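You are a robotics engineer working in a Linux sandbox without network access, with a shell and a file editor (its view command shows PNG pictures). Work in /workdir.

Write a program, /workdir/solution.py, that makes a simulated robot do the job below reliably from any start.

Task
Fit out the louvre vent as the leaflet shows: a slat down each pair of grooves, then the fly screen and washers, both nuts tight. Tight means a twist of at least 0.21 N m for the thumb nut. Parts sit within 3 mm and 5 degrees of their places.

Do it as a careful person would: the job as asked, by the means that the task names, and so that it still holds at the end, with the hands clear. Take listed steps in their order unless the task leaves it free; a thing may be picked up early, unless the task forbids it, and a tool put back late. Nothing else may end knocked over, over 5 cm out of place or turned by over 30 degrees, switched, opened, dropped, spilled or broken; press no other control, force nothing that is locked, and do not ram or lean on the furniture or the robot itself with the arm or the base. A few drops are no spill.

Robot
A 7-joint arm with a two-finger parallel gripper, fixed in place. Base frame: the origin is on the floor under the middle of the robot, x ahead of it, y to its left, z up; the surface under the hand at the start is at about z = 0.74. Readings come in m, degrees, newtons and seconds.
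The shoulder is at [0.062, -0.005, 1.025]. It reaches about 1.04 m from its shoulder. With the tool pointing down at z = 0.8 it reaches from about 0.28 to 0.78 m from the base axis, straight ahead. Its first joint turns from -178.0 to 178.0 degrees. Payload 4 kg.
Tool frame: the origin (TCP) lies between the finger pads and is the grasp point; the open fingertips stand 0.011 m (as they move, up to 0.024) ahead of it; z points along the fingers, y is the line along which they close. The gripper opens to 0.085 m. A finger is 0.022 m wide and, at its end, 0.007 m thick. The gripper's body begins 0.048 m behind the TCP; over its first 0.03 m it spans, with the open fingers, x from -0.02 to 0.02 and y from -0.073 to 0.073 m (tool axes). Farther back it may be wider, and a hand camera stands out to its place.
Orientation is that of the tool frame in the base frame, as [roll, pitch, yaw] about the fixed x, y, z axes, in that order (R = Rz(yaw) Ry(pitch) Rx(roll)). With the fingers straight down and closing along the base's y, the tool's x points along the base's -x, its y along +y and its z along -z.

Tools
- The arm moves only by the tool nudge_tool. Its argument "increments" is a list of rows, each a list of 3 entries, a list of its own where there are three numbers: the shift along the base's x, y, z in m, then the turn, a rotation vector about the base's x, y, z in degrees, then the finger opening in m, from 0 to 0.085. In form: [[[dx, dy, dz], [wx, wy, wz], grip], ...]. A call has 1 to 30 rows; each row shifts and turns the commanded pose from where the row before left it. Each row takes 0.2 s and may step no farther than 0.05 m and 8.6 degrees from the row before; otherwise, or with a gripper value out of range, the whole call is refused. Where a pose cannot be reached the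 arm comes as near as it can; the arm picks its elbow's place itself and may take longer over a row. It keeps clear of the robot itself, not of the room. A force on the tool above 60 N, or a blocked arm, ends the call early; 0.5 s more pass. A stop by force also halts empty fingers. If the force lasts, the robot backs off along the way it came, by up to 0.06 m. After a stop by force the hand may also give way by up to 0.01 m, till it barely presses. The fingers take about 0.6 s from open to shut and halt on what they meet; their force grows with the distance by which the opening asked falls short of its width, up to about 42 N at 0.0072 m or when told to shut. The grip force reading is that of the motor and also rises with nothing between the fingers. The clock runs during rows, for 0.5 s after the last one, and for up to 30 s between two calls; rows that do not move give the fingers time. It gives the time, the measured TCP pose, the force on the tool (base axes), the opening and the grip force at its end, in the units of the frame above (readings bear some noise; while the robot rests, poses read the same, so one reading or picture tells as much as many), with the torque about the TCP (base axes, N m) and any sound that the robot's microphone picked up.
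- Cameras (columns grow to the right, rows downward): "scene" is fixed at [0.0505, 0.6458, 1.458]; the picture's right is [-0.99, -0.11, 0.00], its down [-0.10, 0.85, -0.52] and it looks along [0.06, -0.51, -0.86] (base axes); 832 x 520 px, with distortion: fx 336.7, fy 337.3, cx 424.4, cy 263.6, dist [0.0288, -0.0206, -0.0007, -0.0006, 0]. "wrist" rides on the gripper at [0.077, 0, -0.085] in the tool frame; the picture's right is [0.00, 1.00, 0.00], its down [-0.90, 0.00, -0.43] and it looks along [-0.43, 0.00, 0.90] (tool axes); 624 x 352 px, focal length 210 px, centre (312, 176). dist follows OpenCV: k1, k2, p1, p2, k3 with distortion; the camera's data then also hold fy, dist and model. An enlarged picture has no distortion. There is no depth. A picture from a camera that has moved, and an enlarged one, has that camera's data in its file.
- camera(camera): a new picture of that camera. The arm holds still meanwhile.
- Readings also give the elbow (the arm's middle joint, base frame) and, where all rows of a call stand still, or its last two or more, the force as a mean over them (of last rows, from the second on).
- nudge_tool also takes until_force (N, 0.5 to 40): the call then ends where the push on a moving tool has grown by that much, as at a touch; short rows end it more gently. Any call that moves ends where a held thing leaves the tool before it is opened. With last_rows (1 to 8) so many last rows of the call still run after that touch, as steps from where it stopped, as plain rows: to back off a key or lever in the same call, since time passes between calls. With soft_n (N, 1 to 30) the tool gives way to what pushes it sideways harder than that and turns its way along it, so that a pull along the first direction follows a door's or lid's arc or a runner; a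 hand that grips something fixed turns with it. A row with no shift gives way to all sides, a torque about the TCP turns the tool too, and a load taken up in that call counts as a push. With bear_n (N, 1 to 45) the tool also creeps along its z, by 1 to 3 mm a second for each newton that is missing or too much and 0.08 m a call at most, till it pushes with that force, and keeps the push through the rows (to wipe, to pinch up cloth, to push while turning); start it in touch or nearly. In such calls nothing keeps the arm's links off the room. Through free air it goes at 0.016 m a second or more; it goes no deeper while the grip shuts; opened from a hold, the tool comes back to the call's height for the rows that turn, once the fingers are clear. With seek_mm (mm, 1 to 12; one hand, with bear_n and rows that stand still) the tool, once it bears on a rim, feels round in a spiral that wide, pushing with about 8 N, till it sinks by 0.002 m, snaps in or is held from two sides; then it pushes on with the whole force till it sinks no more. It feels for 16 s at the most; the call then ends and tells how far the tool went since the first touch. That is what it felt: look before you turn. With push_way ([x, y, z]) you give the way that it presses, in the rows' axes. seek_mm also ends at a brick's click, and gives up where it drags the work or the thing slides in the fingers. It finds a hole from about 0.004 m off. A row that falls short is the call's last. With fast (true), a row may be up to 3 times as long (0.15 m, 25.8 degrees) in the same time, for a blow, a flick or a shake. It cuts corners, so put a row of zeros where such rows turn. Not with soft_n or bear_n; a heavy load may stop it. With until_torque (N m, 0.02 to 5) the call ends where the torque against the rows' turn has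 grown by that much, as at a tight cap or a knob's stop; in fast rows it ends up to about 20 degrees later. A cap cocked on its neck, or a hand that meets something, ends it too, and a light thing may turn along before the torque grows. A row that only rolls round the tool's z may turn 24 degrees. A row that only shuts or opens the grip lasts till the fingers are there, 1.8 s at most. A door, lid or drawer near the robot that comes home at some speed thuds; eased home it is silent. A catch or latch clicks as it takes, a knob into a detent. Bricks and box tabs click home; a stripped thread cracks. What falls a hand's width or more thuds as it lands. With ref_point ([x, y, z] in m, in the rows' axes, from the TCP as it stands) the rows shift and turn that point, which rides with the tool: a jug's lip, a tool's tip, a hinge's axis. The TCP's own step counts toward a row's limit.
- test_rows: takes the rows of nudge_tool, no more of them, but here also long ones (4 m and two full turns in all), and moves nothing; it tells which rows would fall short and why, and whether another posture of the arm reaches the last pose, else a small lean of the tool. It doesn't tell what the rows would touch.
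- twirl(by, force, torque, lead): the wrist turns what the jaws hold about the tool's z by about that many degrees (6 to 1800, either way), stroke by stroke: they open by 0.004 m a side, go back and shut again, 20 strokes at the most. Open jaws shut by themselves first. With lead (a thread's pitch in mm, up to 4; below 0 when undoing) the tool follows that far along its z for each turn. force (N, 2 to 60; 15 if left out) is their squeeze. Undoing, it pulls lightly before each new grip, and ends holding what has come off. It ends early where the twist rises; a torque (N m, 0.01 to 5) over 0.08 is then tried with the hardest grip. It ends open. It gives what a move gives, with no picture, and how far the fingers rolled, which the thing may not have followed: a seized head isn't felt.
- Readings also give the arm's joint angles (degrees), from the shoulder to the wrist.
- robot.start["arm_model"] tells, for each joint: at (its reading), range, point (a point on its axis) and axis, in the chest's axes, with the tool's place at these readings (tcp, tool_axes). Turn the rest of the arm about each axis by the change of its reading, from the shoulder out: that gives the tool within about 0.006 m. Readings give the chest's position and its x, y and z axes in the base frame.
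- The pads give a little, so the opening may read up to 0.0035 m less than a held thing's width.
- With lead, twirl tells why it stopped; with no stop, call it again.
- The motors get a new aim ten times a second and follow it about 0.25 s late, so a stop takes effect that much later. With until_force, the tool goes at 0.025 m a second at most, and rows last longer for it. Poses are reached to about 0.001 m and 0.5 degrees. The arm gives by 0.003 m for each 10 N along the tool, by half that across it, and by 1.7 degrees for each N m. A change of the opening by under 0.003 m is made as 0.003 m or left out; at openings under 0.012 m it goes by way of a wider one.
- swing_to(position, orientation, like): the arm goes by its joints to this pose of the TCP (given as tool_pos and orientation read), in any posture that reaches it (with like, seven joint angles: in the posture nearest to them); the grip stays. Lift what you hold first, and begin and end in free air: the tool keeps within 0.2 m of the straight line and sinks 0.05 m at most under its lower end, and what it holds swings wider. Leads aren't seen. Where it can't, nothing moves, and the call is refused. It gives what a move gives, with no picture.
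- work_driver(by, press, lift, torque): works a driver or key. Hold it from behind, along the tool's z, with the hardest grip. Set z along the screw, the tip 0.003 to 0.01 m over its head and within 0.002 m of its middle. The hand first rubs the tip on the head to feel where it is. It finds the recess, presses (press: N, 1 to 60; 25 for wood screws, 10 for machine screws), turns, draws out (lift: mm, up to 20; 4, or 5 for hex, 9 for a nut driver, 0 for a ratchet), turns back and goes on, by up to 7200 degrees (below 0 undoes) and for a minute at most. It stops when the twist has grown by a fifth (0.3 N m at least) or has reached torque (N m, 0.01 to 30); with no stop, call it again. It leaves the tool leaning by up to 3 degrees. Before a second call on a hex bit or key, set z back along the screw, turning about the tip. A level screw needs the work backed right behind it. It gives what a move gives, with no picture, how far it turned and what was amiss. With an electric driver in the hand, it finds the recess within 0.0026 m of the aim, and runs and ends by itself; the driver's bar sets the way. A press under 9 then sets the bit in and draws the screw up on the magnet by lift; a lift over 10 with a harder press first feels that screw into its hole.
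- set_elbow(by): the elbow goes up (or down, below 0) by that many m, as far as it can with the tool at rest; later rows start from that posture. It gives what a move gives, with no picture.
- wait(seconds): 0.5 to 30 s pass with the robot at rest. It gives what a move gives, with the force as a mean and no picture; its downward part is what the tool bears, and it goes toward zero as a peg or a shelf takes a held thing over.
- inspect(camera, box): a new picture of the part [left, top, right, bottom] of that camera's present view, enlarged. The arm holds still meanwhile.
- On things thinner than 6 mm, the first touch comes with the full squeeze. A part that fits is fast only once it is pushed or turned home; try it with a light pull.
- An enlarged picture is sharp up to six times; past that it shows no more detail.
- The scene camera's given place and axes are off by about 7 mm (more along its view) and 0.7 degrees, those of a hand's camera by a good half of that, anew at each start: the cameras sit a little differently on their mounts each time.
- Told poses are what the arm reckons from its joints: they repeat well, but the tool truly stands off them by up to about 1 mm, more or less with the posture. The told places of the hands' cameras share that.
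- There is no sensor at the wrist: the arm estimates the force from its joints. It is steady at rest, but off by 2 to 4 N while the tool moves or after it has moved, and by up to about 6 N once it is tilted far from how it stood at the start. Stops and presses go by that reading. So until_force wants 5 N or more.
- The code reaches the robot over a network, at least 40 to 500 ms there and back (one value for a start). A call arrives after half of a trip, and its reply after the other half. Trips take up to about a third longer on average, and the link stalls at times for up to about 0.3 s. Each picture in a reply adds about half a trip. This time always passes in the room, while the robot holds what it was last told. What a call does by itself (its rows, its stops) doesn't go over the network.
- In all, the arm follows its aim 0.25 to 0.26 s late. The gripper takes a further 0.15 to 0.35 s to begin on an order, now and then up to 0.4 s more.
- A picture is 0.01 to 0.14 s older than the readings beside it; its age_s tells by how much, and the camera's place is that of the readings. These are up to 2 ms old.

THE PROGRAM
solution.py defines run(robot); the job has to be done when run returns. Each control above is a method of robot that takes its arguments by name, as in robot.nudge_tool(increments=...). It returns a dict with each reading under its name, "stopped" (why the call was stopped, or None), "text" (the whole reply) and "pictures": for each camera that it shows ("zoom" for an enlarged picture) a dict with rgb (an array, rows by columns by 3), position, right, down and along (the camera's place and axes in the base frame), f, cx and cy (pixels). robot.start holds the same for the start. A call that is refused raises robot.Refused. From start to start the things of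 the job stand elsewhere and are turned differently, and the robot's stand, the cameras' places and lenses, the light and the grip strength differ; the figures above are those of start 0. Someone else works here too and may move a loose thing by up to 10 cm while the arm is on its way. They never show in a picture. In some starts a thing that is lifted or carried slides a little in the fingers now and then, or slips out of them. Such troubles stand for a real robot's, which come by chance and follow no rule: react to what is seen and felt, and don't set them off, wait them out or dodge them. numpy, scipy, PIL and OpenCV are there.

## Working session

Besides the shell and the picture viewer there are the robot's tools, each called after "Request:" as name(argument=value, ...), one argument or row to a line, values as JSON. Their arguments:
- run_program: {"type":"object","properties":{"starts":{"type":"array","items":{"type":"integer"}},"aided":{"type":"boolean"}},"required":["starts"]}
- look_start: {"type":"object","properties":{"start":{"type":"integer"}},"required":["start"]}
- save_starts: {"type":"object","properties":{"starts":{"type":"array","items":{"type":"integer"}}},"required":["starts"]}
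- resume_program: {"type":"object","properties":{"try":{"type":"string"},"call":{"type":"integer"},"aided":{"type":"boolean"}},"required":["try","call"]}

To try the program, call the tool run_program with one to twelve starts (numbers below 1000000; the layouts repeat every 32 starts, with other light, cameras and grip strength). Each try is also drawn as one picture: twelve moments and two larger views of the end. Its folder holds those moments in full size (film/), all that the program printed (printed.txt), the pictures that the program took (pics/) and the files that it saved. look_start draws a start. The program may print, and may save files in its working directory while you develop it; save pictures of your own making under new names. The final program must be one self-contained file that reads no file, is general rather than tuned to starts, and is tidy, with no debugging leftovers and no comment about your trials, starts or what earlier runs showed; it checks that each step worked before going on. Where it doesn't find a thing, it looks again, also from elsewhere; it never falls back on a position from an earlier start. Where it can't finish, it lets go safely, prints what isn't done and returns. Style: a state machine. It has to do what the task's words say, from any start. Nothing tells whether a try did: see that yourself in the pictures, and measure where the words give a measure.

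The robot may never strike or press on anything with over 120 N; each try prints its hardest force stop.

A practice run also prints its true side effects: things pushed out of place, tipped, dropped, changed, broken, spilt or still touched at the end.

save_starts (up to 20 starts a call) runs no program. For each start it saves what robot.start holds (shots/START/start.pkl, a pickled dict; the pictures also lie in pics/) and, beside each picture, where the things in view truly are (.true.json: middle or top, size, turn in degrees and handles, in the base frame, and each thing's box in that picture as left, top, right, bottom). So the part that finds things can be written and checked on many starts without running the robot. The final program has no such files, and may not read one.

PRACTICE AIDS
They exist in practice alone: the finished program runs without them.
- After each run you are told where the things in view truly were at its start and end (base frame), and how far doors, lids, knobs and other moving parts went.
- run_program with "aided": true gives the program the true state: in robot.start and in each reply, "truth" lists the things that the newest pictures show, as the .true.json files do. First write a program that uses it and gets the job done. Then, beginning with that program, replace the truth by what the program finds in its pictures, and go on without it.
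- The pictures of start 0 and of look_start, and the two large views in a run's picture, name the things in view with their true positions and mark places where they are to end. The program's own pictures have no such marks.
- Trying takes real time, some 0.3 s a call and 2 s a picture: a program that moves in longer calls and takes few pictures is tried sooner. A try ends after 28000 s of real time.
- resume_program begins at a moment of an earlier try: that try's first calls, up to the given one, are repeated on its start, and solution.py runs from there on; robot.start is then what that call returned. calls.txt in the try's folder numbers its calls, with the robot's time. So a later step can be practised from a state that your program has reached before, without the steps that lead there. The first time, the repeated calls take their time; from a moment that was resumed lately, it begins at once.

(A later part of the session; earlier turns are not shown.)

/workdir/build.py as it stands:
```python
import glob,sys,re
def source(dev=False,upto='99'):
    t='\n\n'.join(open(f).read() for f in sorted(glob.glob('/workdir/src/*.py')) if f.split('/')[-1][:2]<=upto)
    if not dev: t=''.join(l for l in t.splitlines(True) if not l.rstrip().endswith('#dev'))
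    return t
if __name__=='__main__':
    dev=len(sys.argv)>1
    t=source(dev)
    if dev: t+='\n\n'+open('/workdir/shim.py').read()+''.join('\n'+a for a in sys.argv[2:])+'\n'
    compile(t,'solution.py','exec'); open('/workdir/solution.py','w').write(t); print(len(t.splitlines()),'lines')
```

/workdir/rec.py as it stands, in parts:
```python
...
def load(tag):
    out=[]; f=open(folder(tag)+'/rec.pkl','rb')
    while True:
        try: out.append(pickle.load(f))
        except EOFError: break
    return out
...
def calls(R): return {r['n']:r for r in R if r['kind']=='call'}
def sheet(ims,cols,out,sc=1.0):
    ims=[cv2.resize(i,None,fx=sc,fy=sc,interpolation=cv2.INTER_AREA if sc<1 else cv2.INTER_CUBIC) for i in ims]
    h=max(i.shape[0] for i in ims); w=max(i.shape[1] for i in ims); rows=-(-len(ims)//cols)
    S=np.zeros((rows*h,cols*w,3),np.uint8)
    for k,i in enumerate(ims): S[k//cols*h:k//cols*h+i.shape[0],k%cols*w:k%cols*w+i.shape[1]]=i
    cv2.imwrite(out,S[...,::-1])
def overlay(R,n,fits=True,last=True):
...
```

```bash
cd /workdir; sed -n 370,640p src/60_job.py; cat shim.py
```

```text
        return self.press_slat if self.proud else self.step_done if gained else self.choose_step

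    def slat_height(self, view, groove):
        """How far the higher end of the slat in a pair of grooves is from home, or None without a slat."""
        home = in_groove(self.vent, groove, 1, SLAT_SEATED)
        for rise in np.arange(0, 0.026, 0.005):
            fit = Fit([view], SLAT_BROW, home * Pose(rise * UP), (0, 0.2, 4, 0, 2, 0), 2)
            rgb, seen = view.colours(fit.pose.out(grid((-0.09, 0, 0), (0.09, 0, 0))))
            height = home.into(fit.pose.out([SLAT_END, -SLAT_END]))[:, 2].max()
            if fit.support > 0.8 and fit.count > 20 and height < 0.03 and np.percentile(redness(rgb[seen]), 10) > 0.12:
                return height
        return None

    def press_slat(self):
        """Pushes a slat that has stuck on down its grooves, with the shut fingers."""
        arm, (groove, height) = self.arm, self.proud[0]
        home = in_groove(self.vent, groove, 1, SLAT_SEATED)
        axes = hand_axes(self.vent.yaw + 90 * np.sign(wrap(arm.pose.yaw - self.vent.yaw)))
        above, down = (Pose(home.out(rise * UP) + fingertip(0) * UP, axes) for rise in (height + 0.015, 0))
        arm.jaws(0.0)
        arm.travel(above.shifted(0.03 * UP), down)
        arm.move(above, until_force=10)
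        arm.move(down, stride=0.004, until_force=12)
        arm.step(0.05 * UP)
        raise Setback("a slat had to be pressed home")

    # -- the screen

    def find_screen(self):
        arm = self.arm
        middle = self.vent.out([0, 0, SCREEN_THICK - VENT_HEIGHT])
        view = self.hide_known(arm.look_at(self.vent.out([0, -0.2, 0]), 0.45))
        for _, pose in search([view], SCREEN, middle, 0.65, range(-90, 90, 2), count=2):
            fit = Fit([view], SCREEN, pose, LEVEL, 6)
            if fit.support > 0.55:
                self.screen = fit.pose
                self.bench.put("screen", fit.pose, SCREEN_BODY)
                return self.choose_step
        raise Setback("the screen is not to be seen")

    def take_screen(self):
        arm = self.arm
        ways = []
        for flip, lean in itertools.product((0, 180), (0, 10, 20)):
            screen = self.screen * Pose.flat(0, 0, 0, flip)
            axes = hand_axes(0, lean)
            grip = Pose([0, 0, 0.002 + 0.011 * abs(axes[2, 0]) - fingertip(0) * axes[2, 2]], axes)
            slack = arm.kin.posture((screen * grip).shifted(0.11 * UP), screen * grip)[1]
            ways.append((min(slack, 25) - 0.5 * lean - 0.02 * abs(wrap(screen.yaw - self.vent.yaw)), screen, grip))
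        _, screen, grip = max(ways, key=lambda way: way[0])
        arm.travel((screen * grip).shifted(0.09 * UP), screen * grip)
        arm.jaws(0.04)
        fit = Fit([arm.look()], SCREEN + SCREEN_HOLES, screen, (10, 10, 2, 1, 1, 4), 6)
        if fit.support < 0.55:
            raise Setback("the screen is not where it was")
        take = fit.pose * grip
        arm.move(take.shifted(0.03 * UP))
        if not (arm.move(take, until_force=8) and arm.settle(take, 0.0005)):
            raise Setback("the fingers met something over the screen")
        fit = Fit([arm.look()], SCREEN + SCREEN_HOLES, fit.pose, (3, 3, 2, 1, 1, 2), 3)
        if fit.support < 0.55:
            raise Setback("the screen is not where it was")
        arm.jaws(0.0)
        if not 0.010 < arm.gap < 0.017:
            raise Setback("the fingers did not close on the handle")
        arm.hold(fit.pose, SCREEN_BOX)
        self.bench.remove("screen")
        self.screen = None
        return self.picked_up(self.fit_screen, 0.11 * UP)

    def screen_in_hand(self):
        arm, outline = self.arm, SCREEN + SCREEN_HOLES
        wide = arm.look()
        fit = best_fit([wide], outline, slid(arm.held), (2, 0.7, 3, 0.5, 3, 0.5), 4)
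        views = [wide] + [arm.zoom(fit.pose.out([0, v, 0])) for v in STUD_V]
        fit = Fit(views, outline, fit.pose, (2, 1, 2, 1, 2, 1), 1.5)
        if fit.support < 0.7:
            raise Setback("the screen is not in the hand")
        note("screen moved", (arm.held.inverse() * fit.pose).p * 1e3, rotvec((arm.held.inverse() * fit.pose).R))  #dev
        arm.hold(fit.pose)

    def fit_screen(self):
        arm = self.arm

        def hand(height, off=(0, 0)):
            return arm.carrying(self.vent * Pose([*off, height + SCREEN_THICK]))

        arm.travel(hand(STUD_HEIGHT + 0.04), hand(0))
        for off in SEARCH_PATTERN * 0.002:
            self.screen_in_hand()
            self.measure_vent()
            arm.move(hand(STUD_HEIGHT + 0.005, off), until_force=10)
            arm.settle(hand(STUD_HEIGHT + 0.005, off))
            arm.move(hand(STUD_HEIGHT - 0.01, off), stride=0.004, until_force=7)
            note("enter", off, (self.vent.inverse() * arm.held).p * 1e3, arm.force)  #dev
            if self.vent.into(arm.held.p)[2] - SCREEN_THICK < STUD_HEIGHT - 0.007:
                break
            arm.move(hand(STUD_HEIGHT + 0.03, off))
        else:
            raise Setback("the screen does not go over the studs")
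        arm.move(hand(-0.001, off), until_force=8)
        note("down", (self.vent.inverse() * arm.held).p * 1e3, arm.force)  #dev
        arm.release(0.03)
        arm.step(0.08 * UP)
        return self.check_screen

    def check_screen(self):
        place = self.vent.shifted(SCREEN_THICK * UP)
        fit = Fit([self.arm.look()], SCREEN, place, (2, 2, 4, 2, 2, 1), 4)
        edges = corners(SCREEN_BOX)
        if fit.support < 0.6 or abs(fit.pose.out(edges) - place.out(edges)).max() > 0.003:
            raise Setback("the screen does not lie flat on the vent")
        self.screen_on = True
        return self.step_done

    # -- washers and nuts

    def find_rings(self):
        arm = self.arm
        missing = self.washers_on.count(False) + self.nuts_on.count(False)
        self.rings = {}
        self.bench.remove("ring")
        for u, v in [(0.17, -0.08), (0.15, -0.33), (-0.02, -0.3), (0.17, 0.15), (0.3, -0.35), (0, 0.3), (-0.1, -0.5)]:
            if len(self.rings) >= missing:
                break
            spot = self.vent.out([u, v, -VENT_HEIGHT])
            wide = self.hide_known(arm.look_at(spot, 0.36))
            for kind in (NUT, WASHER):
                for score, pose in search([wide], kind.disc, spot + kind.height * UP, 0.25, cell=0.002, count=4):
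                    if score < 0.5 or any(np.linalg.norm(pose.p - ring.p) < 0.02 for _, ring in self.rings.values()):
                        continue
                    fit = best_fit([arm.zoom(pose.p)], kind.outline, kind.turns(pose), (5, 5, 0, 0, 0, kind.pitch // 10 * 3), 6)
                    note("ring", kind.name, score, fit.support, fit.pose.p)  #dev
                    if fit.support > 0.65 and fit.count > 40:
                        name = f"ring {len(self.rings)}"
                        self.rings[name] = (kind, fit.pose)
                        self.bench.put(name, fit.pose, kind.body)
        if not any(kind is self.kind for kind, _ in self.rings.values()):
            raise Setback(f"no {self.kind.name} is to be seen")
        return self.choose_step

    def take_ring(self):
        arm, kind = self.arm, self.kind
        self.stud = (self.nuts_on if kind is NUT else self.washers_on).index(False)
        name, ring = next((name, ring) for name, (other, ring) in self.rings.items() if other is kind)
        ring, grip, self.heading = plan_ring(arm, self.vent, kind, name, ring, self.stud)
        note("plan", kind.name, ring.yaw, grip.p, self.heading)  #dev
        arm.travel((ring * grip).shifted(0.09 * UP), ring * grip)
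        arm.jaws(kind.opening)
        for rise, reach in ((0.02, 6), (0, 3), (None, 3)):
            fit = Fit([arm.zoom(ring.p, 5)], kind.outline, ring, (4, 4, 0.5, 0, 0, kind.pitch // 10), reach)
            if fit.support < 0.6:
                raise Setback(f"the {kind.name} is not where it was")
            ring = fit.pose
            if rise is not None and not arm.move((ring * grip).shifted(rise * UP), until_force=8):
                raise Setback(f"the fingers met something over the {kind.name}")
            if rise == 0:
                arm.settle(ring * grip, 0.0005)
        arm.jaws(kind.squeeze)
        note("gripped", arm.gap)  #dev
        if abs(arm.gap - 2 * kind.radius) > 0.0035:
            raise Setback(f"the fingers did not close on the {kind.name}")
        arm.hold(ring, kind.box)
        self.bench.remove(name)
        del self.rings[name]
        self.ring_in_hand()
        return self.picked_up(self.fit_ring, 0.09 * UP)

    def ring_in_hand(self):
        arm, kind = self.arm, self.kind
        fit = best_fit([arm.zoom(arm.held.p, 5)], kind.outline, slid(arm.held), (1, 1, 2, 0, 4, kind.pitch // 10), 2)
        if fit.support < 0.6:
            raise Setback(f"the {kind.name} does not show in the hand")
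        note("ring moved", (arm.held.inverse() * fit.pose).p * 1e3, rotvec((arm.held.inverse() * fit.pose).R), fit.support)  #dev
        arm.hold(fit.pose)

    def measure_stud(self, stud):
        self.measure_vent()
        tip = on_stud(self.vent, stud, STUD_HEIGHT)
        fit = Fit([self.arm.zoom(tip.p)], STUD_TIP, tip, (1.5, 1.5, 0, 0, 0, 0), 1.2)
        if fit.support > 0.7 and fit.count > 30:
            self.set_vent(self.vent.shifted(fit.pose.p - tip.p))

    def fit_ring(self):
        arm, kind, stud = self.arm, self.kind, self.stud
        tip = STUD_HEIGHT + kind.height

        def hand(height, off=(0, 0)):
            return arm.carrying(on_stud(self.vent, stud, height, self.heading) * Pose([*off, 0]))

        arm.travel(hand(tip + 0.035), hand(kind.rest))
        for off in SEARCH_PATTERN * 0.0012:
            self.ring_in_hand()
            self.measure_stud(stud)
            arm.move(hand(tip + 0.003, off), until_force=10)
            arm.settle(hand(tip + 0.003, off), point=arm.load[0].p)
            arm.move(hand(tip - 0.007, off), stride=0.003, until_force=6)
            note("enter", off, (on_stud(self.vent, stud, tip, self.heading).inverse() * arm.held).p * 1e3, arm.force)  #dev
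            if self.vent.into(arm.held.p)[2] < tip - 0.005:
                break
            arm.move(hand(tip + 0.035, off))
        else:
            raise Setback(f"the {kind.name} does not go onto its stud")
        arm.move(hand(kind.rest, off), until_force=6)
        note("down", (on_stud(self.vent, stud, kind.rest, self.heading).inverse() * arm.held).p * 1e3, arm.force)  #dev
        self.placed = arm.held
        arm.release(kind.opening)
        arm.step(0.04 * UP)
        return self.check_ring

    def ring_height(self, kind, stud, expected):
        """How high over the vent the top of a ring is that sits on a stud, or None if it does not."""
        place = on_stud(self.vent, stud, expected, self.arm.pose.yaw)
        starts = [pose.shifted(rise * UP) for pose in kind.turns(place) for rise in (0, 0.004, -0.004)]
        fit = best_fit([self.arm.zoom(place.p)], kind.outline, starts, (0.7, 0.7, 4, 0, 2, kind.pitch // 10 * 3), 3)
        note("ring height", kind.name, place.into(fit.pose.p) * 1e3, fit.support)  #dev
        on_axis = fit.support > 0.6 and np.linalg.norm(place.into(fit.pose.p)[:2]) < 0.003
        return self.vent.into(fit.pose.p)[2] if on_axis else None

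    def check_ring(self):
        kind = self.kind
        height = self.ring_height(kind, self.stud, kind.rest)
        if height is None:
            raise Setback(f"the {kind.name} is not on its stud")
        (self.nuts_on if kind is NUT else self.washers_on)[self.stud] = True
        self.nut_height = height
        return self.step_done

    def tighten_nut(self):
        arm = self.arm
        stud = next(i for i in (0, 1) if self.nuts_on[i] and not self.nuts_tight[i])

        def hand(height):
            return on_stud(self.vent, stud, height, self.vent.yaw - 90 * np.sign(STUD_V[stud])) * ring_grip(NUT, 0)

        arm.travel(hand(NUT.rest + 0.045), hand(NUT_HOME))
        arm.jaws(NUT.opening)
        if not (arm.move(hand(self.nut_height), until_force=8) and arm.settle(hand(self.nut_height))):
            raise Setback("the fingers met something over the nut")
        for _ in range(5):
            arm.read(arm.robot.twirl(by=1800, lead=1.0, torque=NUT_TORQUE))
            note("twirl", hand(NUT_HOME).into(arm.pose.p) * 1e3)  #dev
            if arm.stopped:
                break
        tight = "torque asked" in (arm.stopped or "")
        arm.jaws(NUT.opening)
        arm.step(0.04 * UP)
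        self.nut_height = self.ring_height(NUT, stud, NUT_HOME + 0.001)
        self.nuts_on[stud] = self.nut_height is not None
        if not (self.nuts_on[stud] and tight and self.nut_height < NUT_HOME + 0.002):
            raise Setback("the nut is not yet down and tight")
        self.nuts_tight[stud] = True
        return self.step_done


def run(robot):
    job = Job(robot)
    state = job.survey
    while state:
        note("STATE", state.__name__)  #dev
        try:
            state = state()
        except (Setback, robot.Refused) as trouble:
            state = job.after_setback(trouble)
            state = dev_hook(job, state, trouble)  #dev
# ---- development logging
import pickle, time, traceback, sys
_L={'f':None,'t':0,'n':0,'views':0,'rec':None}
def _s(a):
    if isinstance(a,np.ndarray): return '['+' '.join(_s(x) for x in a)+']'
    if isinstance(a,(list,tuple)): return '('+' '.join(_s(x) for x in a)+')'
    if isinstance(a,(float,np.floating)): return '%.4f'%a if abs(a)<1 and _L.get('fine') else '%.2f'%a
    return str(a)
def note(*a,view=None,fit=None):
    if _L['f'] is None: return
    if view is not None: view.n=_L['n']; return
    _L['fine']=a[0] not in('fit',)
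    if fit is not None:
        a=a+('views',[v.n for v in fit[0]][-4:],sys._getframe(2).f_code.co_name)
        o=fit[1]; pickle.dump(dict(kind='fit',n=_L['n'],views=[(v.n,v.camera.p,v.camera.R,np.packbits(v.free>0)) for v in fit[0]],outline=(o.points,o.ways,o.colour,o.drop),pose=(fit[2].p,fit[2].R),text=' '.join(map(_s,a))),_L['rec'])
    _L['f'].write('%d %.0fs '%(_L['n'],_L['t'])+' '.join(map(_s,a))+'\n'); _L['f'].flush()
class _Spy:
    def __init__(s,r): s._r=r; s.start=r.start; s.Refused=r.Refused; s._keep('start',{},r.start)
    def _keep(s,name,kw,rep):
        d={k:v for k,v in rep.items() if k!='pictures'}
        d['pictures']={c:dict(p,rgb=cv2.imencode('.png',np.asarray(p['rgb']))[1]) for c,p in (rep.get('pictures') or {}).items()}
        _L['t']=rep.get('time_s',_L['t'])
        pickle.dump(dict(kind='call',n=_L['n'],name=name,kw=kw,reply=d),_L['rec']); _L['rec'].flush()
        if rep.get('stopped'): note('  stop:',name,rep['stopped'][:150])
    def __getattr__(s,name):
        def call(**kw):
            _L['n']+=1
            try: rep=getattr(s._r,name)(**kw)
            except s._r.Refused as e:
                _L['n']-=1; note('  REFUSED',name,str(e)[:150]); pickle.dump(dict(kind='refused',n=_L['n'],name=name,kw=kw,text=str(e)),_L['rec']); raise
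            s._keep(name,kw,rep); return rep
        return call
_run=run
def run(robot):
    _L['f']=open('log.txt','w'); _L['rec']=open('rec.pkl','wb'); t=time.time()
    try: _run(_Spy(robot))
    except Exception: tb=traceback.format_exc(); note('CRASH',tb); print(tb[-300:])
    note('END real',time.time()-t,'cpu',time.process_time())
    _L['f'].close(); _L['rec'].close()
def dev_hook(job,state,trouble):
    if 'slipped' in str(trouble):
        arm=job.arm; p=arm.pose.p.copy(); note('DROP at',p,'lifted',p-job.taken_at.p,job.fitting.__name__)
        if _L.get('look_on_drop',True):
            job.back_off(); p[2]=0.77
            for h in (0,70,-70):
                try: arm.look_at(p,0.3,arm.kin.azimuth(p)+h)
                except Setback: pass
            arm.robot.camera(camera='scene')
        if _L.get('stop_on_drop',False): return None
    return state
```

```bash
cd /workdir; ls runs | tail -40; cat rec.py held.py t14.py t15.py; grep -n "DROP" runs/01[234]_*/log.txt
```

```text
007_start26
007_start29
007_start6
007_start7
007_start8
008_start0
009_start0
010_start0
011_start0
011_start1
012_start0
012_start1
012_start10
012_start2
012_start3
012_start6
013_start11
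013_start12
013_start13
013_start14
013_start15
013_start3
013_start4
013_start5
013_start6
013_start7
013_start8
013_start9
014_start0
014_start12
014_start16
014_start17
014_start18
014_start19
014_start20
014_start21
014_start4
014_start5
014_start6
014_start8
"""helpers to read a run's record"""
import pickle,glob,sys,cv2,numpy as np
import build
G={}
exec(build.source(False),G); globals().update({k:v for k,v in G.items() if not k.startswith('__')})
def folder(tag):
    return '/workdir/runs/'+tag
def load(tag):
    out=[]; f=open(folder(tag)+'/rec.pkl','rb')
    while True:
        try: out.append(pickle.load(f))
        except EOFError: break
    return out
def pic(c):
    ps=c['reply']['pictures']
    p=ps.get('zoom') or ps.get('wrist') or ps.get('scene')
    return dict(p,rgb=cv2.imdecode(p['rgb'],1)) if p else None
def calls(R): return {r['n']:r for r in R if r['kind']=='call'}
def sheet(ims,cols,out,sc=1.0):
    ims=[cv2.resize(i,None,fx=sc,fy=sc,interpolation=cv2.INTER_AREA if sc<1 else cv2.INTER_CUBIC) for i in ims]
    h=max(i.shape[0] for i in ims); w=max(i.shape[1] for i in ims); rows=-(-len(ims)//cols)
    S=np.zeros((rows*h,cols*w,3),np.uint8)
    for k,i in enumerate(ims): S[k//cols*h:k//cols*h+i.shape[0],k%cols*w:k%cols*w+i.shape[1]]=i
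    cv2.imwrite(out,S[...,::-1])
def overlay(R,n,fits=True,last=True):
    c=calls(R)[n]; p=pic(c); im=p['rgb'].copy()
    if fits:
        F=[r for r in R if r['kind']=='fit' and any(v[0]==n for v in r['views'])]
        for r in (F[-1:] if last else F):
            v=[v for v in r['views'] if v[0]==n][-1]
            pts=Pose(*r['pose']).out(r['outline'][0]); s=Pose(v[1],v[2]).into(pts)
            px=p['f']*s[:,:2]/np.maximum(s[:,2:],0.005)+[p['cx']-0.5,p['cy']-0.5]
            free=np.unpackbits(v[3])[:im.shape[0]*im.shape[1]].reshape(im.shape[:2])
            for x,y in px:
                if 0<=x<im.shape[1]-1 and 0<=y<im.shape[0]-1: im[int(round(y)),int(round(x))]=(0,255,255) if free[int(y),int(x)] else (255,0,255)
    cv2.putText(im,str(n),(5,18),0,0.6,(255,255,0),2)
    return im
if __name__=='__main__':
    a=sys.argv[1:]; R=load(a[0]); opts=[x for x in a[1:] if x.startswith('-')]; ns=[int(x) for x in a[1:] if not x.startswith('-')]
    ims=[overlay(R,n,'-raw' not in opts,'-all' not in opts) for n in ns]
    sheet(ims,1 if len(ims)==1 else 2 if len(ims)<=6 else 3,'/workdir/v1.png',2 if len(ims)==1 else 1.2 if len(ims)<=6 else 0.9)
import sys
from rec import *
def held(tag,a,b,name='louvre slat'):
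    R=load(tag); C=calls(R); pose=None
    for n in range(0,b+1):
        if n not in C: continue
        r=C[n]['reply']
        if r.get('tool_pos'): pose=Pose(r['tool_pos'],turn('xyz',r['orientation'])); last=r
        if n<a: continue
        T=[t for t in r.get('truth',[]) if t['name']==name]
        s=''
        if T:
            t=min(T,key=lambda t:np.linalg.norm(np.array(t['centre'])-pose.p))
            s='%s in tool %s yaw %s tilt %s z %s'%(t['centre'],np.round(pose.into(t['centre'])*1e3,1),t.get('yaw'),t.get('tilt'),t.get('foot_top_z'))
        kw=C[n]['kw']; inc=kw.get('increments')
        d=np.round(np.sum([i[0] for i in inc],0)*1e3,1) if inc else ''
        print(n,C[n]['name'][:6],d,s,*((r['contact_force'],r['finger_gap'],r['grip_force']) if r.get('tool_pos') else ()),'STOP' if r.get('stopped') else '')
if __name__=='__main__': held(sys.argv[1],int(sys.argv[2]),int(sys.argv[3]),*sys.argv[4:])
from rec import *
import re
def mount_of(tag):
    for l in open(folder(tag)+'/log.txt'):
        if ' mount ' in l: return np.array(re.search(r'mount \[(.*?)\]',l).group(1).split(),float)
def getview(C,n,mount):
    k=n
    while not C[k]['reply'].get('tool_pos'): k-=1
    return View(pic(C[n]),mount,C[k]['reply']['finger_gap'])
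def polygon(radius,sides,colour,drop=0.0,height=0.0):
    ring=[radius*along_bearing(a)+height*UP for a in (np.arange(sides)+0.5)*360/sides]
    L=[Outline.line(ring[i-1],ring[i],colour,drop,0.0015,0.001) for i in range(sides)]
    return sum(L[1:],L[0])
if __name__=='__main__':
  for tag in ['012_start3','012_start6','012_start2']:
    R=load(tag); C=calls(R); m=mount_of(tag)
    F=[r for r in R if r['kind']=='fit' and 'take_ring' in r['text'] and np.abs(r['outline'][0]).max()>0.014]
    for g in (F[:3],F[3:6]):
        V=[getview(C,r['n'],m) for r in g]; p0=Pose(*g[-1]['pose'])
        for Rr,rr in [(0.0149,0.0032),(0.015,0.0032),(0.015,0.0033),(0.015,0.0034),(0.0151,0.0033)]:
            o=polygon(Rr,12,ANY,0.016)+polygon(Rr,12,ANY,-0.016,-0.016)+Outline.circle(rr,ANY,hole=True,count=32)
            out=[]
            for v in V:
                f=best_fit([v],o,[p0*Pose.flat(0,0,0,a) for a in (0,10,20)],(3,3,3,0,3,10),2)
                out.append('%s t%.1f y%.1f s%.2f/%d'%(np.round(p0.into(f.pose.p)*1e3,2),rotvec(p0.R.T@f.pose.R)[1],f.pose.yaw%30,f.support,f.count))
            print(tag,g[0]['n'],Rr,rr,*out)
from t14 import *
def draw(v,rgb,o,pose,sc=1):
    im=cv2.resize(rgb,None,fx=sc,fy=sc,interpolation=cv2.INTER_CUBIC)
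    s,f,e,_=find_edges(v,v.camera,o,pose,0.3)
    for p,a,b in zip(v.project(pose.out(o.points)),s,f):
        cv2.circle(im,tuple(np.round((p+.5)*sc-.5).astype(int).tolist()),1,(0,255,0) if b else (255,0,0) if a else (0,0,255),-1)
    return im
if __name__=='__main__':
  ims=[]
  for tag in ['012_start2']:
    R=load(tag); C=calls(R); m=mount_of(tag)
    F=[r for r in R if r['kind']=='fit' and 'take_ring' in r['text'] and np.abs(r['outline'][0]).max()>0.014]
    g=F[3:6]; p0=Pose(*g[-1]['pose'])
    o=polygon(.015,12,ANY,0.016)+polygon(.015,12,ANY,-0.016,-0.016)+Outline.circle(.0033,ANY,hole=True,count=32)
    for r in g[::2]:
      v=getview(C,r['n'],m)
      for tl in (0,3):
        f=best_fit([v],o,[p0*Pose.flat(0,0,0,a) for a in (0,10,20)],(3,3,3,0,tl,10),2)
        im=draw(v,pic(C[r['n']])['rgb'],o,f.pose,2); c=(v.project(f.pose.p)*2).astype(int)
        ims.append(im[max(0,c[1]-330):c[1]+250,c[0]-320:c[0]+320]); print(p0.into(f.pose.p)*1e3,f.support)
  sheet(ims,2,'v1.png')
runs/014_start21/log.txt:108:100 186s DROP at [0.4642 0.3805 0.8914] lifted [0.0005 0.0002 0.0795] carry_slat
runs/014_start5/log.txt:48:41 98s DROP at [0.4615 0.4035 0.9075] lifted [-0.0166 -0.0346 0.0953] carry_slat
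runs/014_start5/log.txt:363:281 577s DROP at [0.6607 0.4196 0.8513] lifted [-0.0003 -0.0001 0.0392] carry_slat
runs/014_start5/log.txt:446:321 651s DROP at [0.6610 0.4190 0.8927] lifted [0.0003 0.0002 0.0805] carry_slat
```

```bash
cd /workdir; sed -n 105,135p runs/014_start21/log.txt | cut -c1-170; python rec.py 014_start21 104 106 108 109 -raw
```

```text
99 182s fit [0.26 -0.02 0.00 0.00 0.00 0.00] sup 1.00 22 doubt [0.03 0.03 0.00 0.00 0.00 0.00] views (99) <genexpr>
100 186s   stop: nudge_tool stopped in row 6: the held thing left the tool; the commanded pose is now the measured one
100 186s SETBACK the part slipped out of the fingers
100 186s DROP at [0.4642 0.3805 0.8914] lifted [0.0005 0.0002 0.0795] carry_slat
104 193s travel [0.4217 0.3405 0.9717] q [43 21 0 95 0 52 0] legs 2 off 0
107 200s travel [0.4873 0.3269 0.9717] q [31 33 0 76 -12 70 86] legs 2 off 1
111 212s travel [0.4121 0.4068 0.9717] q [56 33 0 76 12 70 -86] legs 3 off 1
113 212s STATE recover
115 214s STATE find_vent
117 220s travel [0.4409 0.1004 1.06] q [17 4 0 101 4 63 -19] legs 2 off 4
119 220s fit [0.28 -0.12 0.45 0.00 0.00 -0.06] sup 1.00 262 doubt [0.15 0.14 0.23 0.00 0.00 0.07] views (119) spot_vent
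119 220s fit [0.06 6.42 0.00 0.00 0.00 -0.46] sup 0.21 31 doubt [0.36 1.26 0.00 0.00 0.00 0.16] views (119) <genexpr>
119 220s fit [2.08 -0.49 0.00 0.00 0.00 0.58] sup 0.22 32 doubt [0.36 1.38 0.00 0.00 0.00 0.18] views (119) <genexpr>
119 220s fit [2.79 1.73 0.00 0.00 0.00 -0.06] sup 0.49 65 doubt [0.25 1.10 0.00 0.00 0.00 0.17] views (119) <genexpr>
119 220s STATE check_slats
121 228s travel [0.4997 0.1587 0.9969] q [27 27 0 81 11 77 -120] legs 2 off 2
122 228s fit [-0.38 0.30 -0.44 0.00 0.00 -0.01] sup 1.00 421 doubt [0.10 0.11 0.16 0.00 0.00 0.06] views (122) measure_vent
123 228s fit [0.00 -0.00 -0.15 0.00 -0.11 0.00] sup 1.00 45 doubt [0.00 0.20 0.20 0.00 0.15 0.00] views (123) slat_height
123 228s fit [0.00 0.00 0.92 0.00 -0.12 0.00] sup 0.09 4 doubt [0.00 0.20 0.63 0.00 0.62 0.00] views (123) slat_height
123 228s fit [0.00 0.00 1.76 0.00 0.32 0.00] sup 0.04 2 doubt [0.00 0.20 0.93 0.00 1.65 0.00] views (123) slat_height
123 228s fit [0.00 -0.00 -0.49 0.00 0.28 0.00] sup 0.04 2 doubt [0.00 0.20 0.95 0.00 1.91 0.00] views (123) slat_height
123 228s fit [0.00 -0.00 -2.36 0.00 -0.04 0.00] sup 0.04 2 doubt [0.00 0.20 1.08 0.00 1.90 0.00] views (123) slat_height
123 228s fit [0.00 0.00 1.21 0.00 0.81 0.00] sup 0.07 3 doubt [0.00 0.20 1.05 0.00 1.10 0.00] views (123) slat_height
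123 228s fit [0.00 -0.01 -2.93 0.00 -0.09 0.00] sup 0.07 3 doubt [0.00 0.20 0.70 0.00 1.05 0.00] views (123) slat_height
123 228s fit [0.00 0.00 0.00 0.00 0.00 0.00] sup 0.00 0 doubt [0.00 0.20 4.00 0.00 2.00 0.00] views (123) slat_height
123 228s fit [0.00 0.00 0.00 0.00 0.00 0.00] sup 0.00 0 doubt [0.00 0.20 4.00 0.00 2.00 0.00] views (123) slat_height
123 228s fit [0.00 0.00 0.00 0.00 0.00 0.00] sup 0.00 0 doubt [0.00 0.20 4.00 0.00 2.00 0.00] views (123) slat_height
123 228s fit [0.00 0.00 0.00 0.00 0.00 0.00] sup 0.00 0 doubt [0.00 0.20 4.00 0.00 2.00 0.00] views (123) slat_height
123 228s fit [0.00 0.00 0.00 0.00 0.00 0.00] sup 0.00 0 doubt [0.00 0.20 4.00 0.00 2.00 0.00] views (123) slat_height
123 228s fit [0.00 0.00 0.00 0.00 0.00 0.00] sup 0.00 0 doubt [0.00 0.20 4.00 0.00 2.00 0.00] views (123) slat_height
123 228s fit [0.00 0.00 0.00 0.00 0.00 0.00] sup 0.00 0 doubt [0.00 0.20 4.00 0.00 2.00 0.00] views (123) slat_heightTraceback (most recent call last):
  File "/workdir/rec.py", line 40, in <module>
    ims=[overlay(R,n,'-raw' not in opts,'-all' not in opts) for n in ns]
         ~~~~~~~^^^^^^^^^^^^^^^^^^^^^^^^^^^^^^^^^^^^^^^^^^^
  File "/workdir/rec.py", line 26, in overlay
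    c=calls(R)[n]; p=pic(c); im=p['rgb'].copy()
                                ~^^^^^^^
TypeError: 'NoneType' object is not subscriptable
```

```bash
cd /workdir; python - <<'E'
from rec import *
R=load('014_start21'); C=calls(R)
ns=[n for n in range(101,114) if n in C and C[n]['reply']['pictures']]; print(ns)
sheet([overlay(R,n,False) for n in ns[:3]],2,'v1.png',1.5)
for t in C[ns[0]]['reply']['truth']: print(t)
E
```

```text
[105, 108, 112, 113]
{'name': 'louvre slat', 'centre': [0.415, 0.1, 0.77], 'size': [0.204, 0.006, 0.054], 'yaw': 90.0, 'tilt': 36, 'foot_top_z': [0.746, 0.793]}
{'name': 'louvre slat', 'centre': [0.419, 0.384, 0.775], 'size': [0.204, 0.006, 0.054], 'yaw': -96.0, 'tilt': 0, 'foot_top_z': [0.748, 0.802]}
{'name': 'louvre slat', 'centre': [0.465, 0.381, 0.775], 'size': [0.204, 0.006, 0.054], 'yaw': -96.0, 'tilt': 0, 'foot_top_z': [0.748, 0.802]}
{'name': 'louvre slat', 'centre': [0.51, 0.374, 0.775], 'size': [0.204, 0.006, 0.054], 'yaw': -96.0, 'tilt': 0, 'foot_top_z': [0.748, 0.802]}
{'name': 'louvre slat', 'centre': [0.556, 0.369, 0.775], 'size': [0.204, 0.006, 0.054], 'yaw': -96.0, 'tilt': 0, 'foot_top_z': [0.748, 0.802]}
{'name': 'louvre slat', 'centre': [0.602, 0.365, 0.775], 'size': [0.204, 0.006, 0.054], 'yaw': -96.0, 'tilt': 0, 'foot_top_z': [0.748, 0.802]}
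{'name': 'fly screen', 'centre': [0.457, -0.26, 0.755], 'size': [0.25, 0.25, 0.03], 'yaw': -169.0, 'tilt': 0, 'foot_top_z': [0.74, 0.77]}
{'name': 'rubber washer', 'centre': [0.76, -0.265, 0.744], 'size': [0.022, 0.022, 0.008], 'yaw': 134.0, 'tilt': 0, 'foot_top_z': [0.74, 0.748]}
{'name': 'rubber washer', 'centre': [0.735, -0.372, 0.744], 'size': [0.022, 0.022, 0.008], 'yaw': 21.0, 'tilt': 0, 'foot_top_z': [0.74, 0.748]}
{'name': 'thumb nut', 'centre': [0.659, -0.201, 0.748], 'size': [0.03, 0.03, 0.016], 'yaw': 73.0, 'tilt': 0, 'foot_top_z': [0.74, 0.756]}
{'name': 'thumb nut', 'centre': [0.622, -0.082, 0.748], 'size': [0.03, 0.03, 0.016], 'yaw': 7.0, 'tilt': 0, 'foot_top_z': [0.74, 0.756]}
{'name': 'slat rack', 'centre': [0.487, 0.377, 0.753], 'size': [0.17, 0.27, 0.026], 'yaw': -96.0, 'tilt': 0, 'foot_top_z': [0.74, 0.766]}
{'name': 'louvre frame', 'centre': [0.5, 0.1, 0.782], 'size': [0.26, 0.3, 0.085], 'yaw': -90.0, 'tilt': 0, 'foot_top_z': [0.74, 0.825]}
```

View /workdir/v1.png

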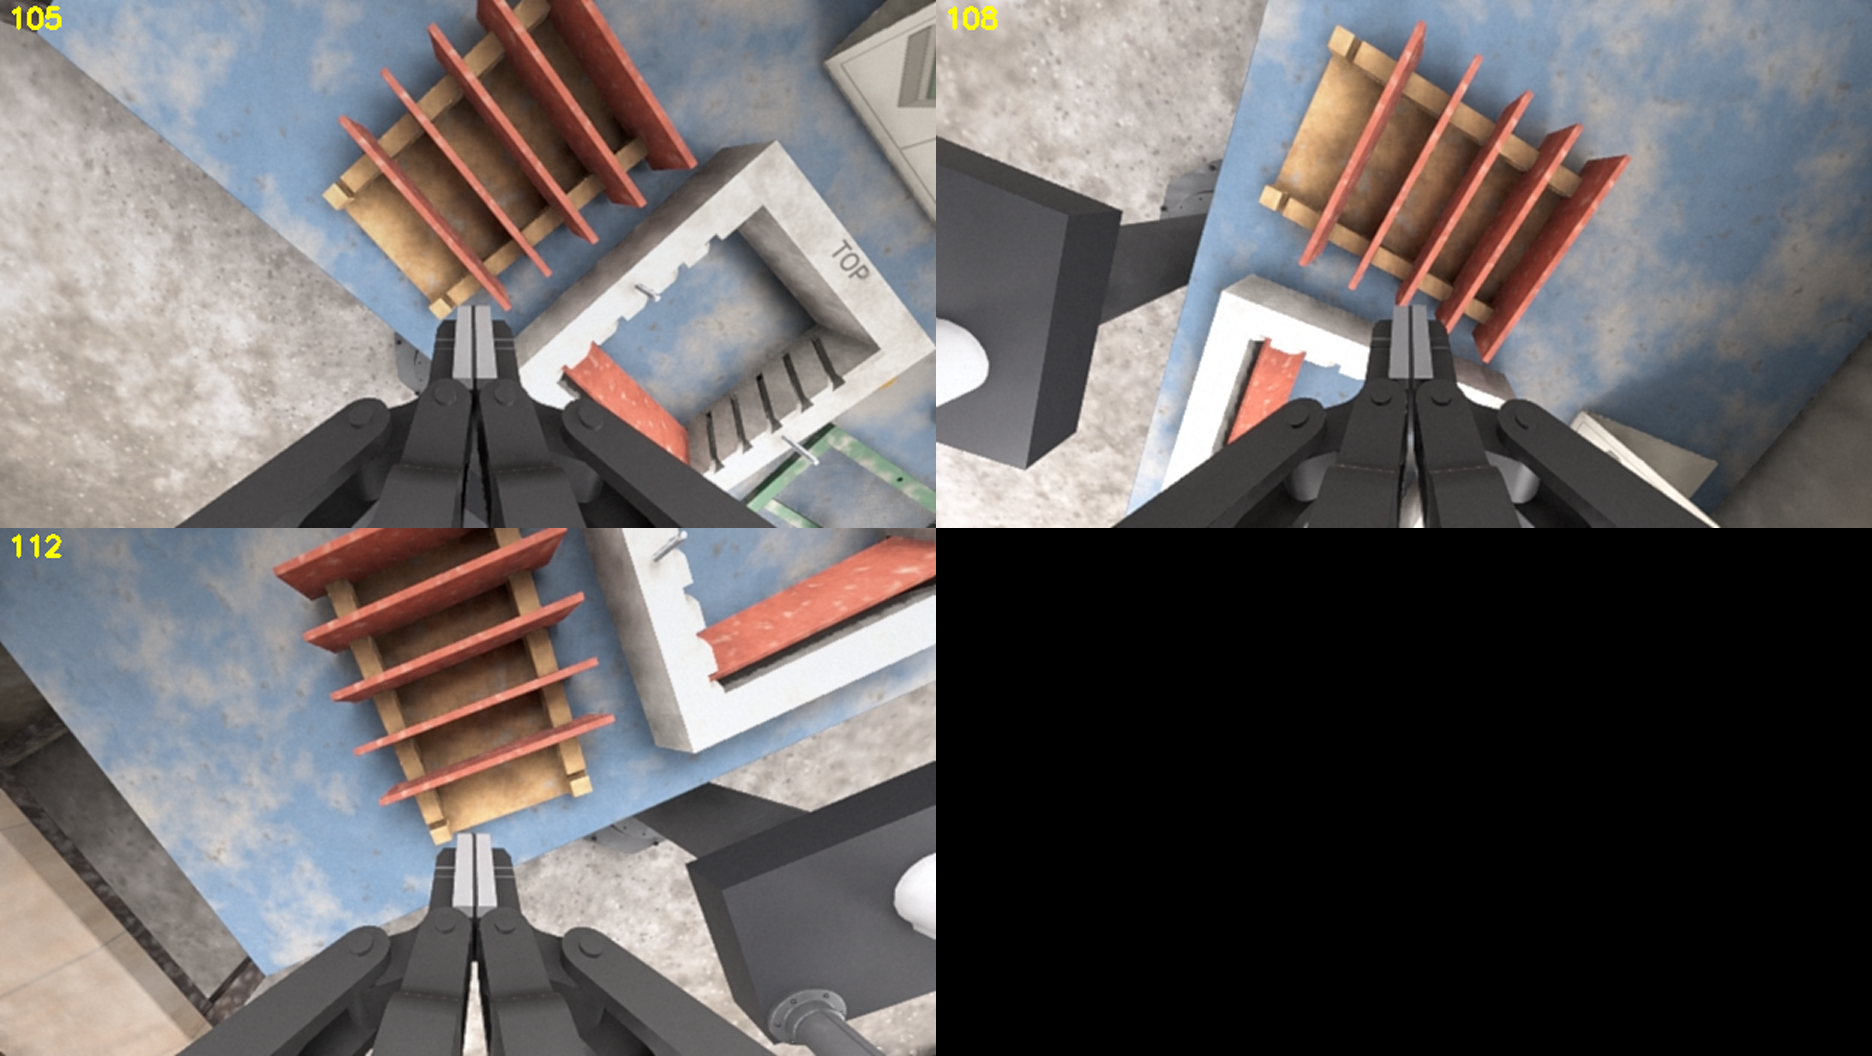

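```bash
cd /workdir; cat slides.py; python slides.py 013_start5 013_start8 013_start12 014_start0 014_start5 014_start8 014_start12 014_start18 014_start19 014_start21 2>&1 | cut -c1-220 | head -120
```

```text
import sys
from rec import *
def slides(tag):
    R=load(tag); C=calls(R); prev=None; t0=0
    for n in sorted(C):
        r=C[n]['reply']
        if not r.get('tool_pos'): continue
        pose=Pose(r['tool_pos'],turn('xyz',r['orientation']))
        if r['grip_force']<8 or r['finger_gap']<0.003: prev=None; continue
        T=[t for t in r.get('truth',[]) if t['name'] in('louvre slat','fly screen','rubber washer','thumb nut')]
        if not T: continue
        t=min(T,key=lambda t:np.linalg.norm(np.array(t['centre'])-pose.p)); c=pose.into(t['centre'])*1e3
        if np.linalg.norm(c)>90: continue
        if prev is None: t0=r['time_s']; print('grip',n,t['name'],np.round(c,1),'gap',r['finger_gap'],'F',r['grip_force'])
        elif np.linalg.norm(c-prev)>2.2: print('   ',n,C[n]['name'],'+%.0fs'%(r['time_s']-t0),'moved',np.round(c-prev,1),'world',np.round(pose.R@(c-prev),1),t.get('yaw'),t.get('tilt'),t.get('foot_top_z'))
        prev=c
if __name__=='__main__':
    for t in sys.argv[1:]: print(t); slides(t)
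013_start5
grip 37 louvre slat [-13.2   0.7  34.9] gap 0.0059 F 41.4
    41 swing_to +11s moved [-1.   0.1  2.9] world [-0.3 -0.2 -3. ] -43.0 10 [0.894, 0.951]
    47 swing_to +27s moved [-0.2  0.8  2.9] world [ 0.2  0.7 -2.9] -100.0 17 [0.857, 0.917]
grip 62 louvre slat [-13.5  -0.6  35. ] gap 0.0059 F 41.1
grip 104 louvre slat [-13.5  -0.5  35.4] gap 0.0059 F 40.8
    111 swing_to +18s moved [-0.9 -0.4  6.2] world [ 0.6  1.9 -6. ] -160.0 11 [0.855, 0.914]
    117 swing_to +36s moved [-0.9  0.   2.4] world [-0.  -1.1 -2.3] -1.0 26 [0.855, 0.913]
grip 132 louvre slat [-14.2   0.3  34.9] gap 0.0059 F 40.7
    140 swing_to +22s moved [-1.3 -0.   3.8] world [-1.2  0.3 -3.8] -101.0 17 [0.857, 0.915]
grip 163 louvre slat [-15.2  -0.1  34.2] gap 0.0059 F 40.9
    184 swing_to +56s moved [-0.2  0.6  5.6] world [ 0.9  0.6 -5.6] -141.0 7 [0.957, 1.028]
grip 208 louvre slat [-15.5  -0.1  34.6] gap 0.0059 F 41.0
013_start8
grip 39 louvre slat [-13.    0.7  35.6] gap 0.0059 F 33.6
grip 86 louvre slat [-13.8   1.3  35. ] gap 0.0059 F 33.3
    90 swing_to +10s moved [-2.  -0.4  6.3] world [-0.4 -2.  -6.3] -5.0 14 [0.893, 0.95]
grip 132 louvre slat [-13.6   1.2  35.1] gap 0.0059 F 33.9
    152 nudge_tool +28s moved [-0.3  0.5  3.3] world [ 1.4 -0.8 -2.9] 89.0 35 [0.835, 0.885]
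grip 171 louvre slat [-13.3  -0.8  35. ] gap 0.0059 F 33.9
grip 221 louvre slat [-13.7   0.6  35. ] gap 0.0059 F 34.1
013_start12
grip 44 louvre slat [-12.9  -0.1  34.5] gap 0.0061 F 23.0
grip 75 louvre slat [-13.7  -0.6  34. ] gap 0.0061 F 23.1
    82 swing_to +15s moved [-1.4 -0.1  7.3] world [-0.1  2.1 -7.1] -141.0 12 [0.892, 0.955]
    89 swing_to +33s moved [-1.2  0.7  6. ] world [-0.2  1.2 -6. ] -121.0 13 [0.888, 0.952]
grip 103 louvre slat [-13.5  -0.1  33.6] gap 0.0061 F 23.2
grip 153 louvre slat [-12.6   0.6  34.6] gap 0.0061 F 23.3
grip 200 louvre slat [-12.3  -0.   34.8] gap 0.0061 F 23.4
014_start0
grip 52 louvre slat [-20.3  -0.1  32.3] gap 0.0061 F 40.2
grip 71 louvre slat [-22.3  -1.7  36.2] gap 0.0065 F 40.8
    81 nudge_tool +11s moved [ 2.7 -0.3  0.9] world [-0.  -2.8  0.6] 88.0 39 [0.776, 0.841]
    85 nudge_tool +17s moved [-1.6 -0.4 -1.6] world [0.  2.2 0.8] 89.0 35 [0.795, 0.843]
grip 91 louvre slat [-24.   -2.   36.8] gap 0.0068 F 41.7
    108 nudge_tool +21s moved [-1.3  1.2 -1.5] world [-1.4  1.9 -0.1] 89.0 36 [0.795, 0.843]
014_start5
grip 37 louvre slat [-12.9  -0.2  35.2] gap 0.0059 F 40.8
grip 81 louvre slat [-12.4  -0.3  35.6] gap 0.0059 F 40.1
grip 130 louvre slat [-12.4   0.2  35.1] gap 0.0059 F 40.6
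grip 179 louvre slat [-12.7   0.3  35.1] gap 0.0059 F 40.6
grip 229 louvre slat [-12.3   0.3  35.3] gap 0.0059 F 41.0
    234 swing_to +14s moved [-2.8  0.3  6.8] world [ 1.5  2.4 -6.8] 139.0 25 [0.854, 0.911]
grip 278 louvre slat [-12.6  -0.2  34.8] gap 0.0059 F 40.9
grip 318 louvre slat [-12.5   0.7  35.1] gap 0.0059 F 40.5
014_start8
grip 39 louvre slat [-13.8   1.3  35.2] gap 0.0059 F 33.8
grip 81 louvre slat [-13.6   1.   35.1] gap 0.0059 F 33.4
    86 swing_to +13s moved [ 0.2 -0.5  4.3] world [ 2.6 -1.6 -3. ] 89.0 35 [0.835, 0.885]
grip 96 louvre slat [-14.6  -1.7  39.7] gap 0.0064 F 34.7
grip 120 louvre slat [-16.8  -4.9  45. ] gap 0.0068 F 34.8
    129 nudge_tool +9s moved [ 2.6 -1.4  0.4] world [ 0.8 -2.5  1.2] 88.0 46 [0.773, 0.839]
    133 nudge_tool +14s moved [-3.   1.8 -0.3] world [-1.   3.  -1.6] 89.0 39 [0.795, 0.842]
grip 170 louvre slat [-13.7   0.7  35.4] gap 0.0059 F 33.4
    174 swing_to +10s moved [ 0.2 -1.8  1.3] world [-0.5 -2.1 -0.6] 4.0 16 [0.9, 0.954]
grip 196 louvre slat [-14.4  -4.6  39.3] gap 0.0077 F 35.2
    209 nudge_tool +13s moved [-0.2 -8.9 -2.4] world [6.  1.  6.9] 92.0 65 [0.801, 0.829]
    211 nudge_tool +15s moved [-1.4  9.7  4.3] world [-5.6 -0.3 -9.2] 91.0 36 [0.801, 0.851]
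grip 294 louvre slat [-13.6   0.9  35.2] gap 0.0059 F 34.1
grip 348 louvre slat [-14.5   0.5  34.7] gap 0.0059 F 33.8
014_start12
grip 40 louvre slat [-12.7   0.5  34.9] gap 0.0061 F 23.3
grip 88 louvre slat [-12.6  -0.1  35.3] gap 0.0061 F 23.7
grip 135 louvre slat [-12.8  -0.2  34.9] gap 0.0061 F 22.5
grip 182 louvre slat [-12.1   0.2  35.1] gap 0.0061 F 23.3
    200 nudge_tool +23s moved [ 1.9 -0.7  0.9] world [ 0.7 -2.1  0.2] 88.0 36 [0.781, 0.842]
grip 207 louvre slat [-13.2  -1.1  35.8] gap 0.0061 F 23.1
grip 249 louvre slat [-12.6  -0.1  34.7] gap 0.0061 F 22.9
grip 294 louvre slat [-12.3   0.6  34.9] gap 0.0061 F 22.9
grip 339 fly screen [ 0.3  0.1 18.6] gap 0.0141 F 24.2
grip 395 rubber washer [ 1.  -0.2 21. ] gap 0.0209 F 8.8
grip 433 thumb nut [ 0.1 -0.3 17.7] gap 0.0289 F 22.8
grip 476 thumb nut [-0.6 -0.2 18.3] gap 0.0289 F 23.8
014_start18
grip 49 louvre slat [-25.7   1.3  27. ] gap 0.006 F 30.8
grip 90 louvre slat [-24.    1.4  29.8] gap 0.006 F 30.5
grip 139 louvre slat [-24.5   1.3  30.3] gap 0.006 F 30.8
    144 swing_to +13s moved [-2.3 -0.1  4. ] world [ 2.  -1.6 -3.9] 68.0 31 [0.901, 0.954]
grip 154 louvre slat [-29.1  -4.3  34.9] gap 0.0067 F 31.4
    157 nudge_tool +2s moved [-0.7  3.7 -0.3] world [-2.9  0.7 -2.3] 91.0 37 [0.796, 0.844]
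    167 nudge_tool +12s moved [ 2.4 -0.3  2.4] world [ 0.4 -3.3 -0.1] 86.0 39 [0.766, 0.843]
grip 214 louvre slat [-4.4  1.3 43.3] gap 0.006 F 30.6
    218 swing_to +10s moved [-1.6 -1.8  0.1] world [ 0.3 -2.3 -0.6] -23.0 13 [0.859, 0.914]
    220 swing_to +15s moved [-2.9 -0.1  3.2] world [ 2.6  0.6 -3.5] 91.0 35 [0.833, 0.885]
grip 343 louvre slat [-5.1  0.8 43.4] gap 0.006 F 31.3
    348 swing_to +14s moved [-3.  -0.9  3.9] world [ 3.5 -0.1 -3.6] 86.0 34 [0.861, 0.916]
grip 362 louvre slat [-4.9 -1.2 41.4] gap 0.006 F 31.2
grip 383 louvre slat [-5.8 -0.3 41.3] gap 0.006 F 31.1
grip 406 louvre slat [-7.4 -0.5 40.3] gap 0.0065 F 31.8
grip 431 louvre slat [-7.7 -0.4 40. ] gap 0.006 F 30.8
grip 457 louvre slat [-10.2  -1.2  39.9] gap 0.0065 F 31.4
    469 nudge_tool +12s moved [ 2.  -0.8  0.5] world [ 0.2 -1.9  1. ] 86.0 37 [0.778, 0.85]
    487 nudge_tool +51s moved [-1.2 -0.4 -2. ] world [-0.3  2.1  1. ] 88.0 36 [0.795, 0.85]
grip 496 louvre slat [-11.7  -0.4  39.2] gap 0.0065 F 30.5
grip 519 louvre slat [-11.8  -1.2  39.4] gap 0.0065 F 31.1
    522 nudge_tool +2s moved [-2.   1.3  2.3] world [ 0.7  0.4 -3.2] 89.0 35 [0.795, 0.85]
    532 nudge_tool +12s moved [ 2.5 -0.1  0.3] world [-0.6 -2.3  1.1] 85.0 38 [0.771, 0.85]
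    536 nudge_tool +18s moved [-1.9  0.8 -1.4] world [-0.6  2.4 -0.4] 88.0 36 [0.796, 0.851]
grip 542 louvre slat [-12.   -1.3  40.2] gap 0.0065 F 30.6
    546 nudge_tool +4s moved [-2.8  0.5  2.8] world [ 1.9  0.6 -3.5] 88.0 35 [0.798, 0.851]
    555 nudge_tool +13s moved [ 0.6 -8.  -2.4] world [5.2 0.9 6.5] 91.0 62 [0.795, 0.832]
    557 nudge_tool +14s moved [-2.2 10.   4. ] world [-5.8 -0.5 -9.3] 90.0 36 [0.799, 0.851]
grip 568 louvre slat [-16.5  -2.8  39.6] gap 0.0073 F 31.7
    581 nudge_tool +12s moved [ 0.7 -5.8 -1.5] world [3.8 0.3 4.7] 91.0 53 [0.795, 0.836]
    583 nudge_tool +14s moved [-0.9  6.3  1.3] world [-4.3  0.  -4.8] 90.0 35 [0.8, 0.85]
grip 592 louvre slat [-21.3  -3.9  39.7] gap 0.0073 F 32.0
    595 nudge_tool +3s moved [0.3 2.8 0.3] world [-2.3 -0.4 -1.7] 90.0 37 [0.795, 0.847]
    605 nudge_tool +12s moved [ 0.4 -8.  -2. ] world [5.4 0.8 6.1] 93.0 61 [0.795, 0.829]
    607 nudge_tool +14s moved [-1.6  8.9  3.8] world [-5.2 -0.9 -8.3] 91.0 36 [0.802, 0.849]
    612 nudge_tool +29s moved [ 2.7 -0.1  2. ] world [-0.1  3.4 -0.1] -89.0 7 [0.745, 0.823]
014_start19
grip 49 louvre slat [-21.7   0.2  29.8] gap 0.006 F 42.0
grip 68 louvre slat [-20.9  -1.   31.8] gap 0.006 F 42.0
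grip 105 louvre slat [-19.1   0.6  32. ] gap 0.006 F 41.7
grip 173 louvre slat [-19.5   0.7  32.1] gap 0.006 F 42.0
    178 swing_to +14s moved [-1.6  0.3  3.5] world [ 1.  -1.3 -3.5] 53.0 28 [0.899, 0.955]
    179 swing_to +17s moved [-1.5  0.2  2.8] world [ 1.7 -0.2 -2.7] 89.0 35 [0.83, 0.885]
grip 251 louvre slat [-20.    0.6  32.3] gap 0.006 F 42.0
grip 277 louvre slat [-20.1  -2.6  34.2] gap 0.0072 F 43.2
grip 365 louvre slat [-16.9  -0.   33.4] gap 0.006 F 41.8
```

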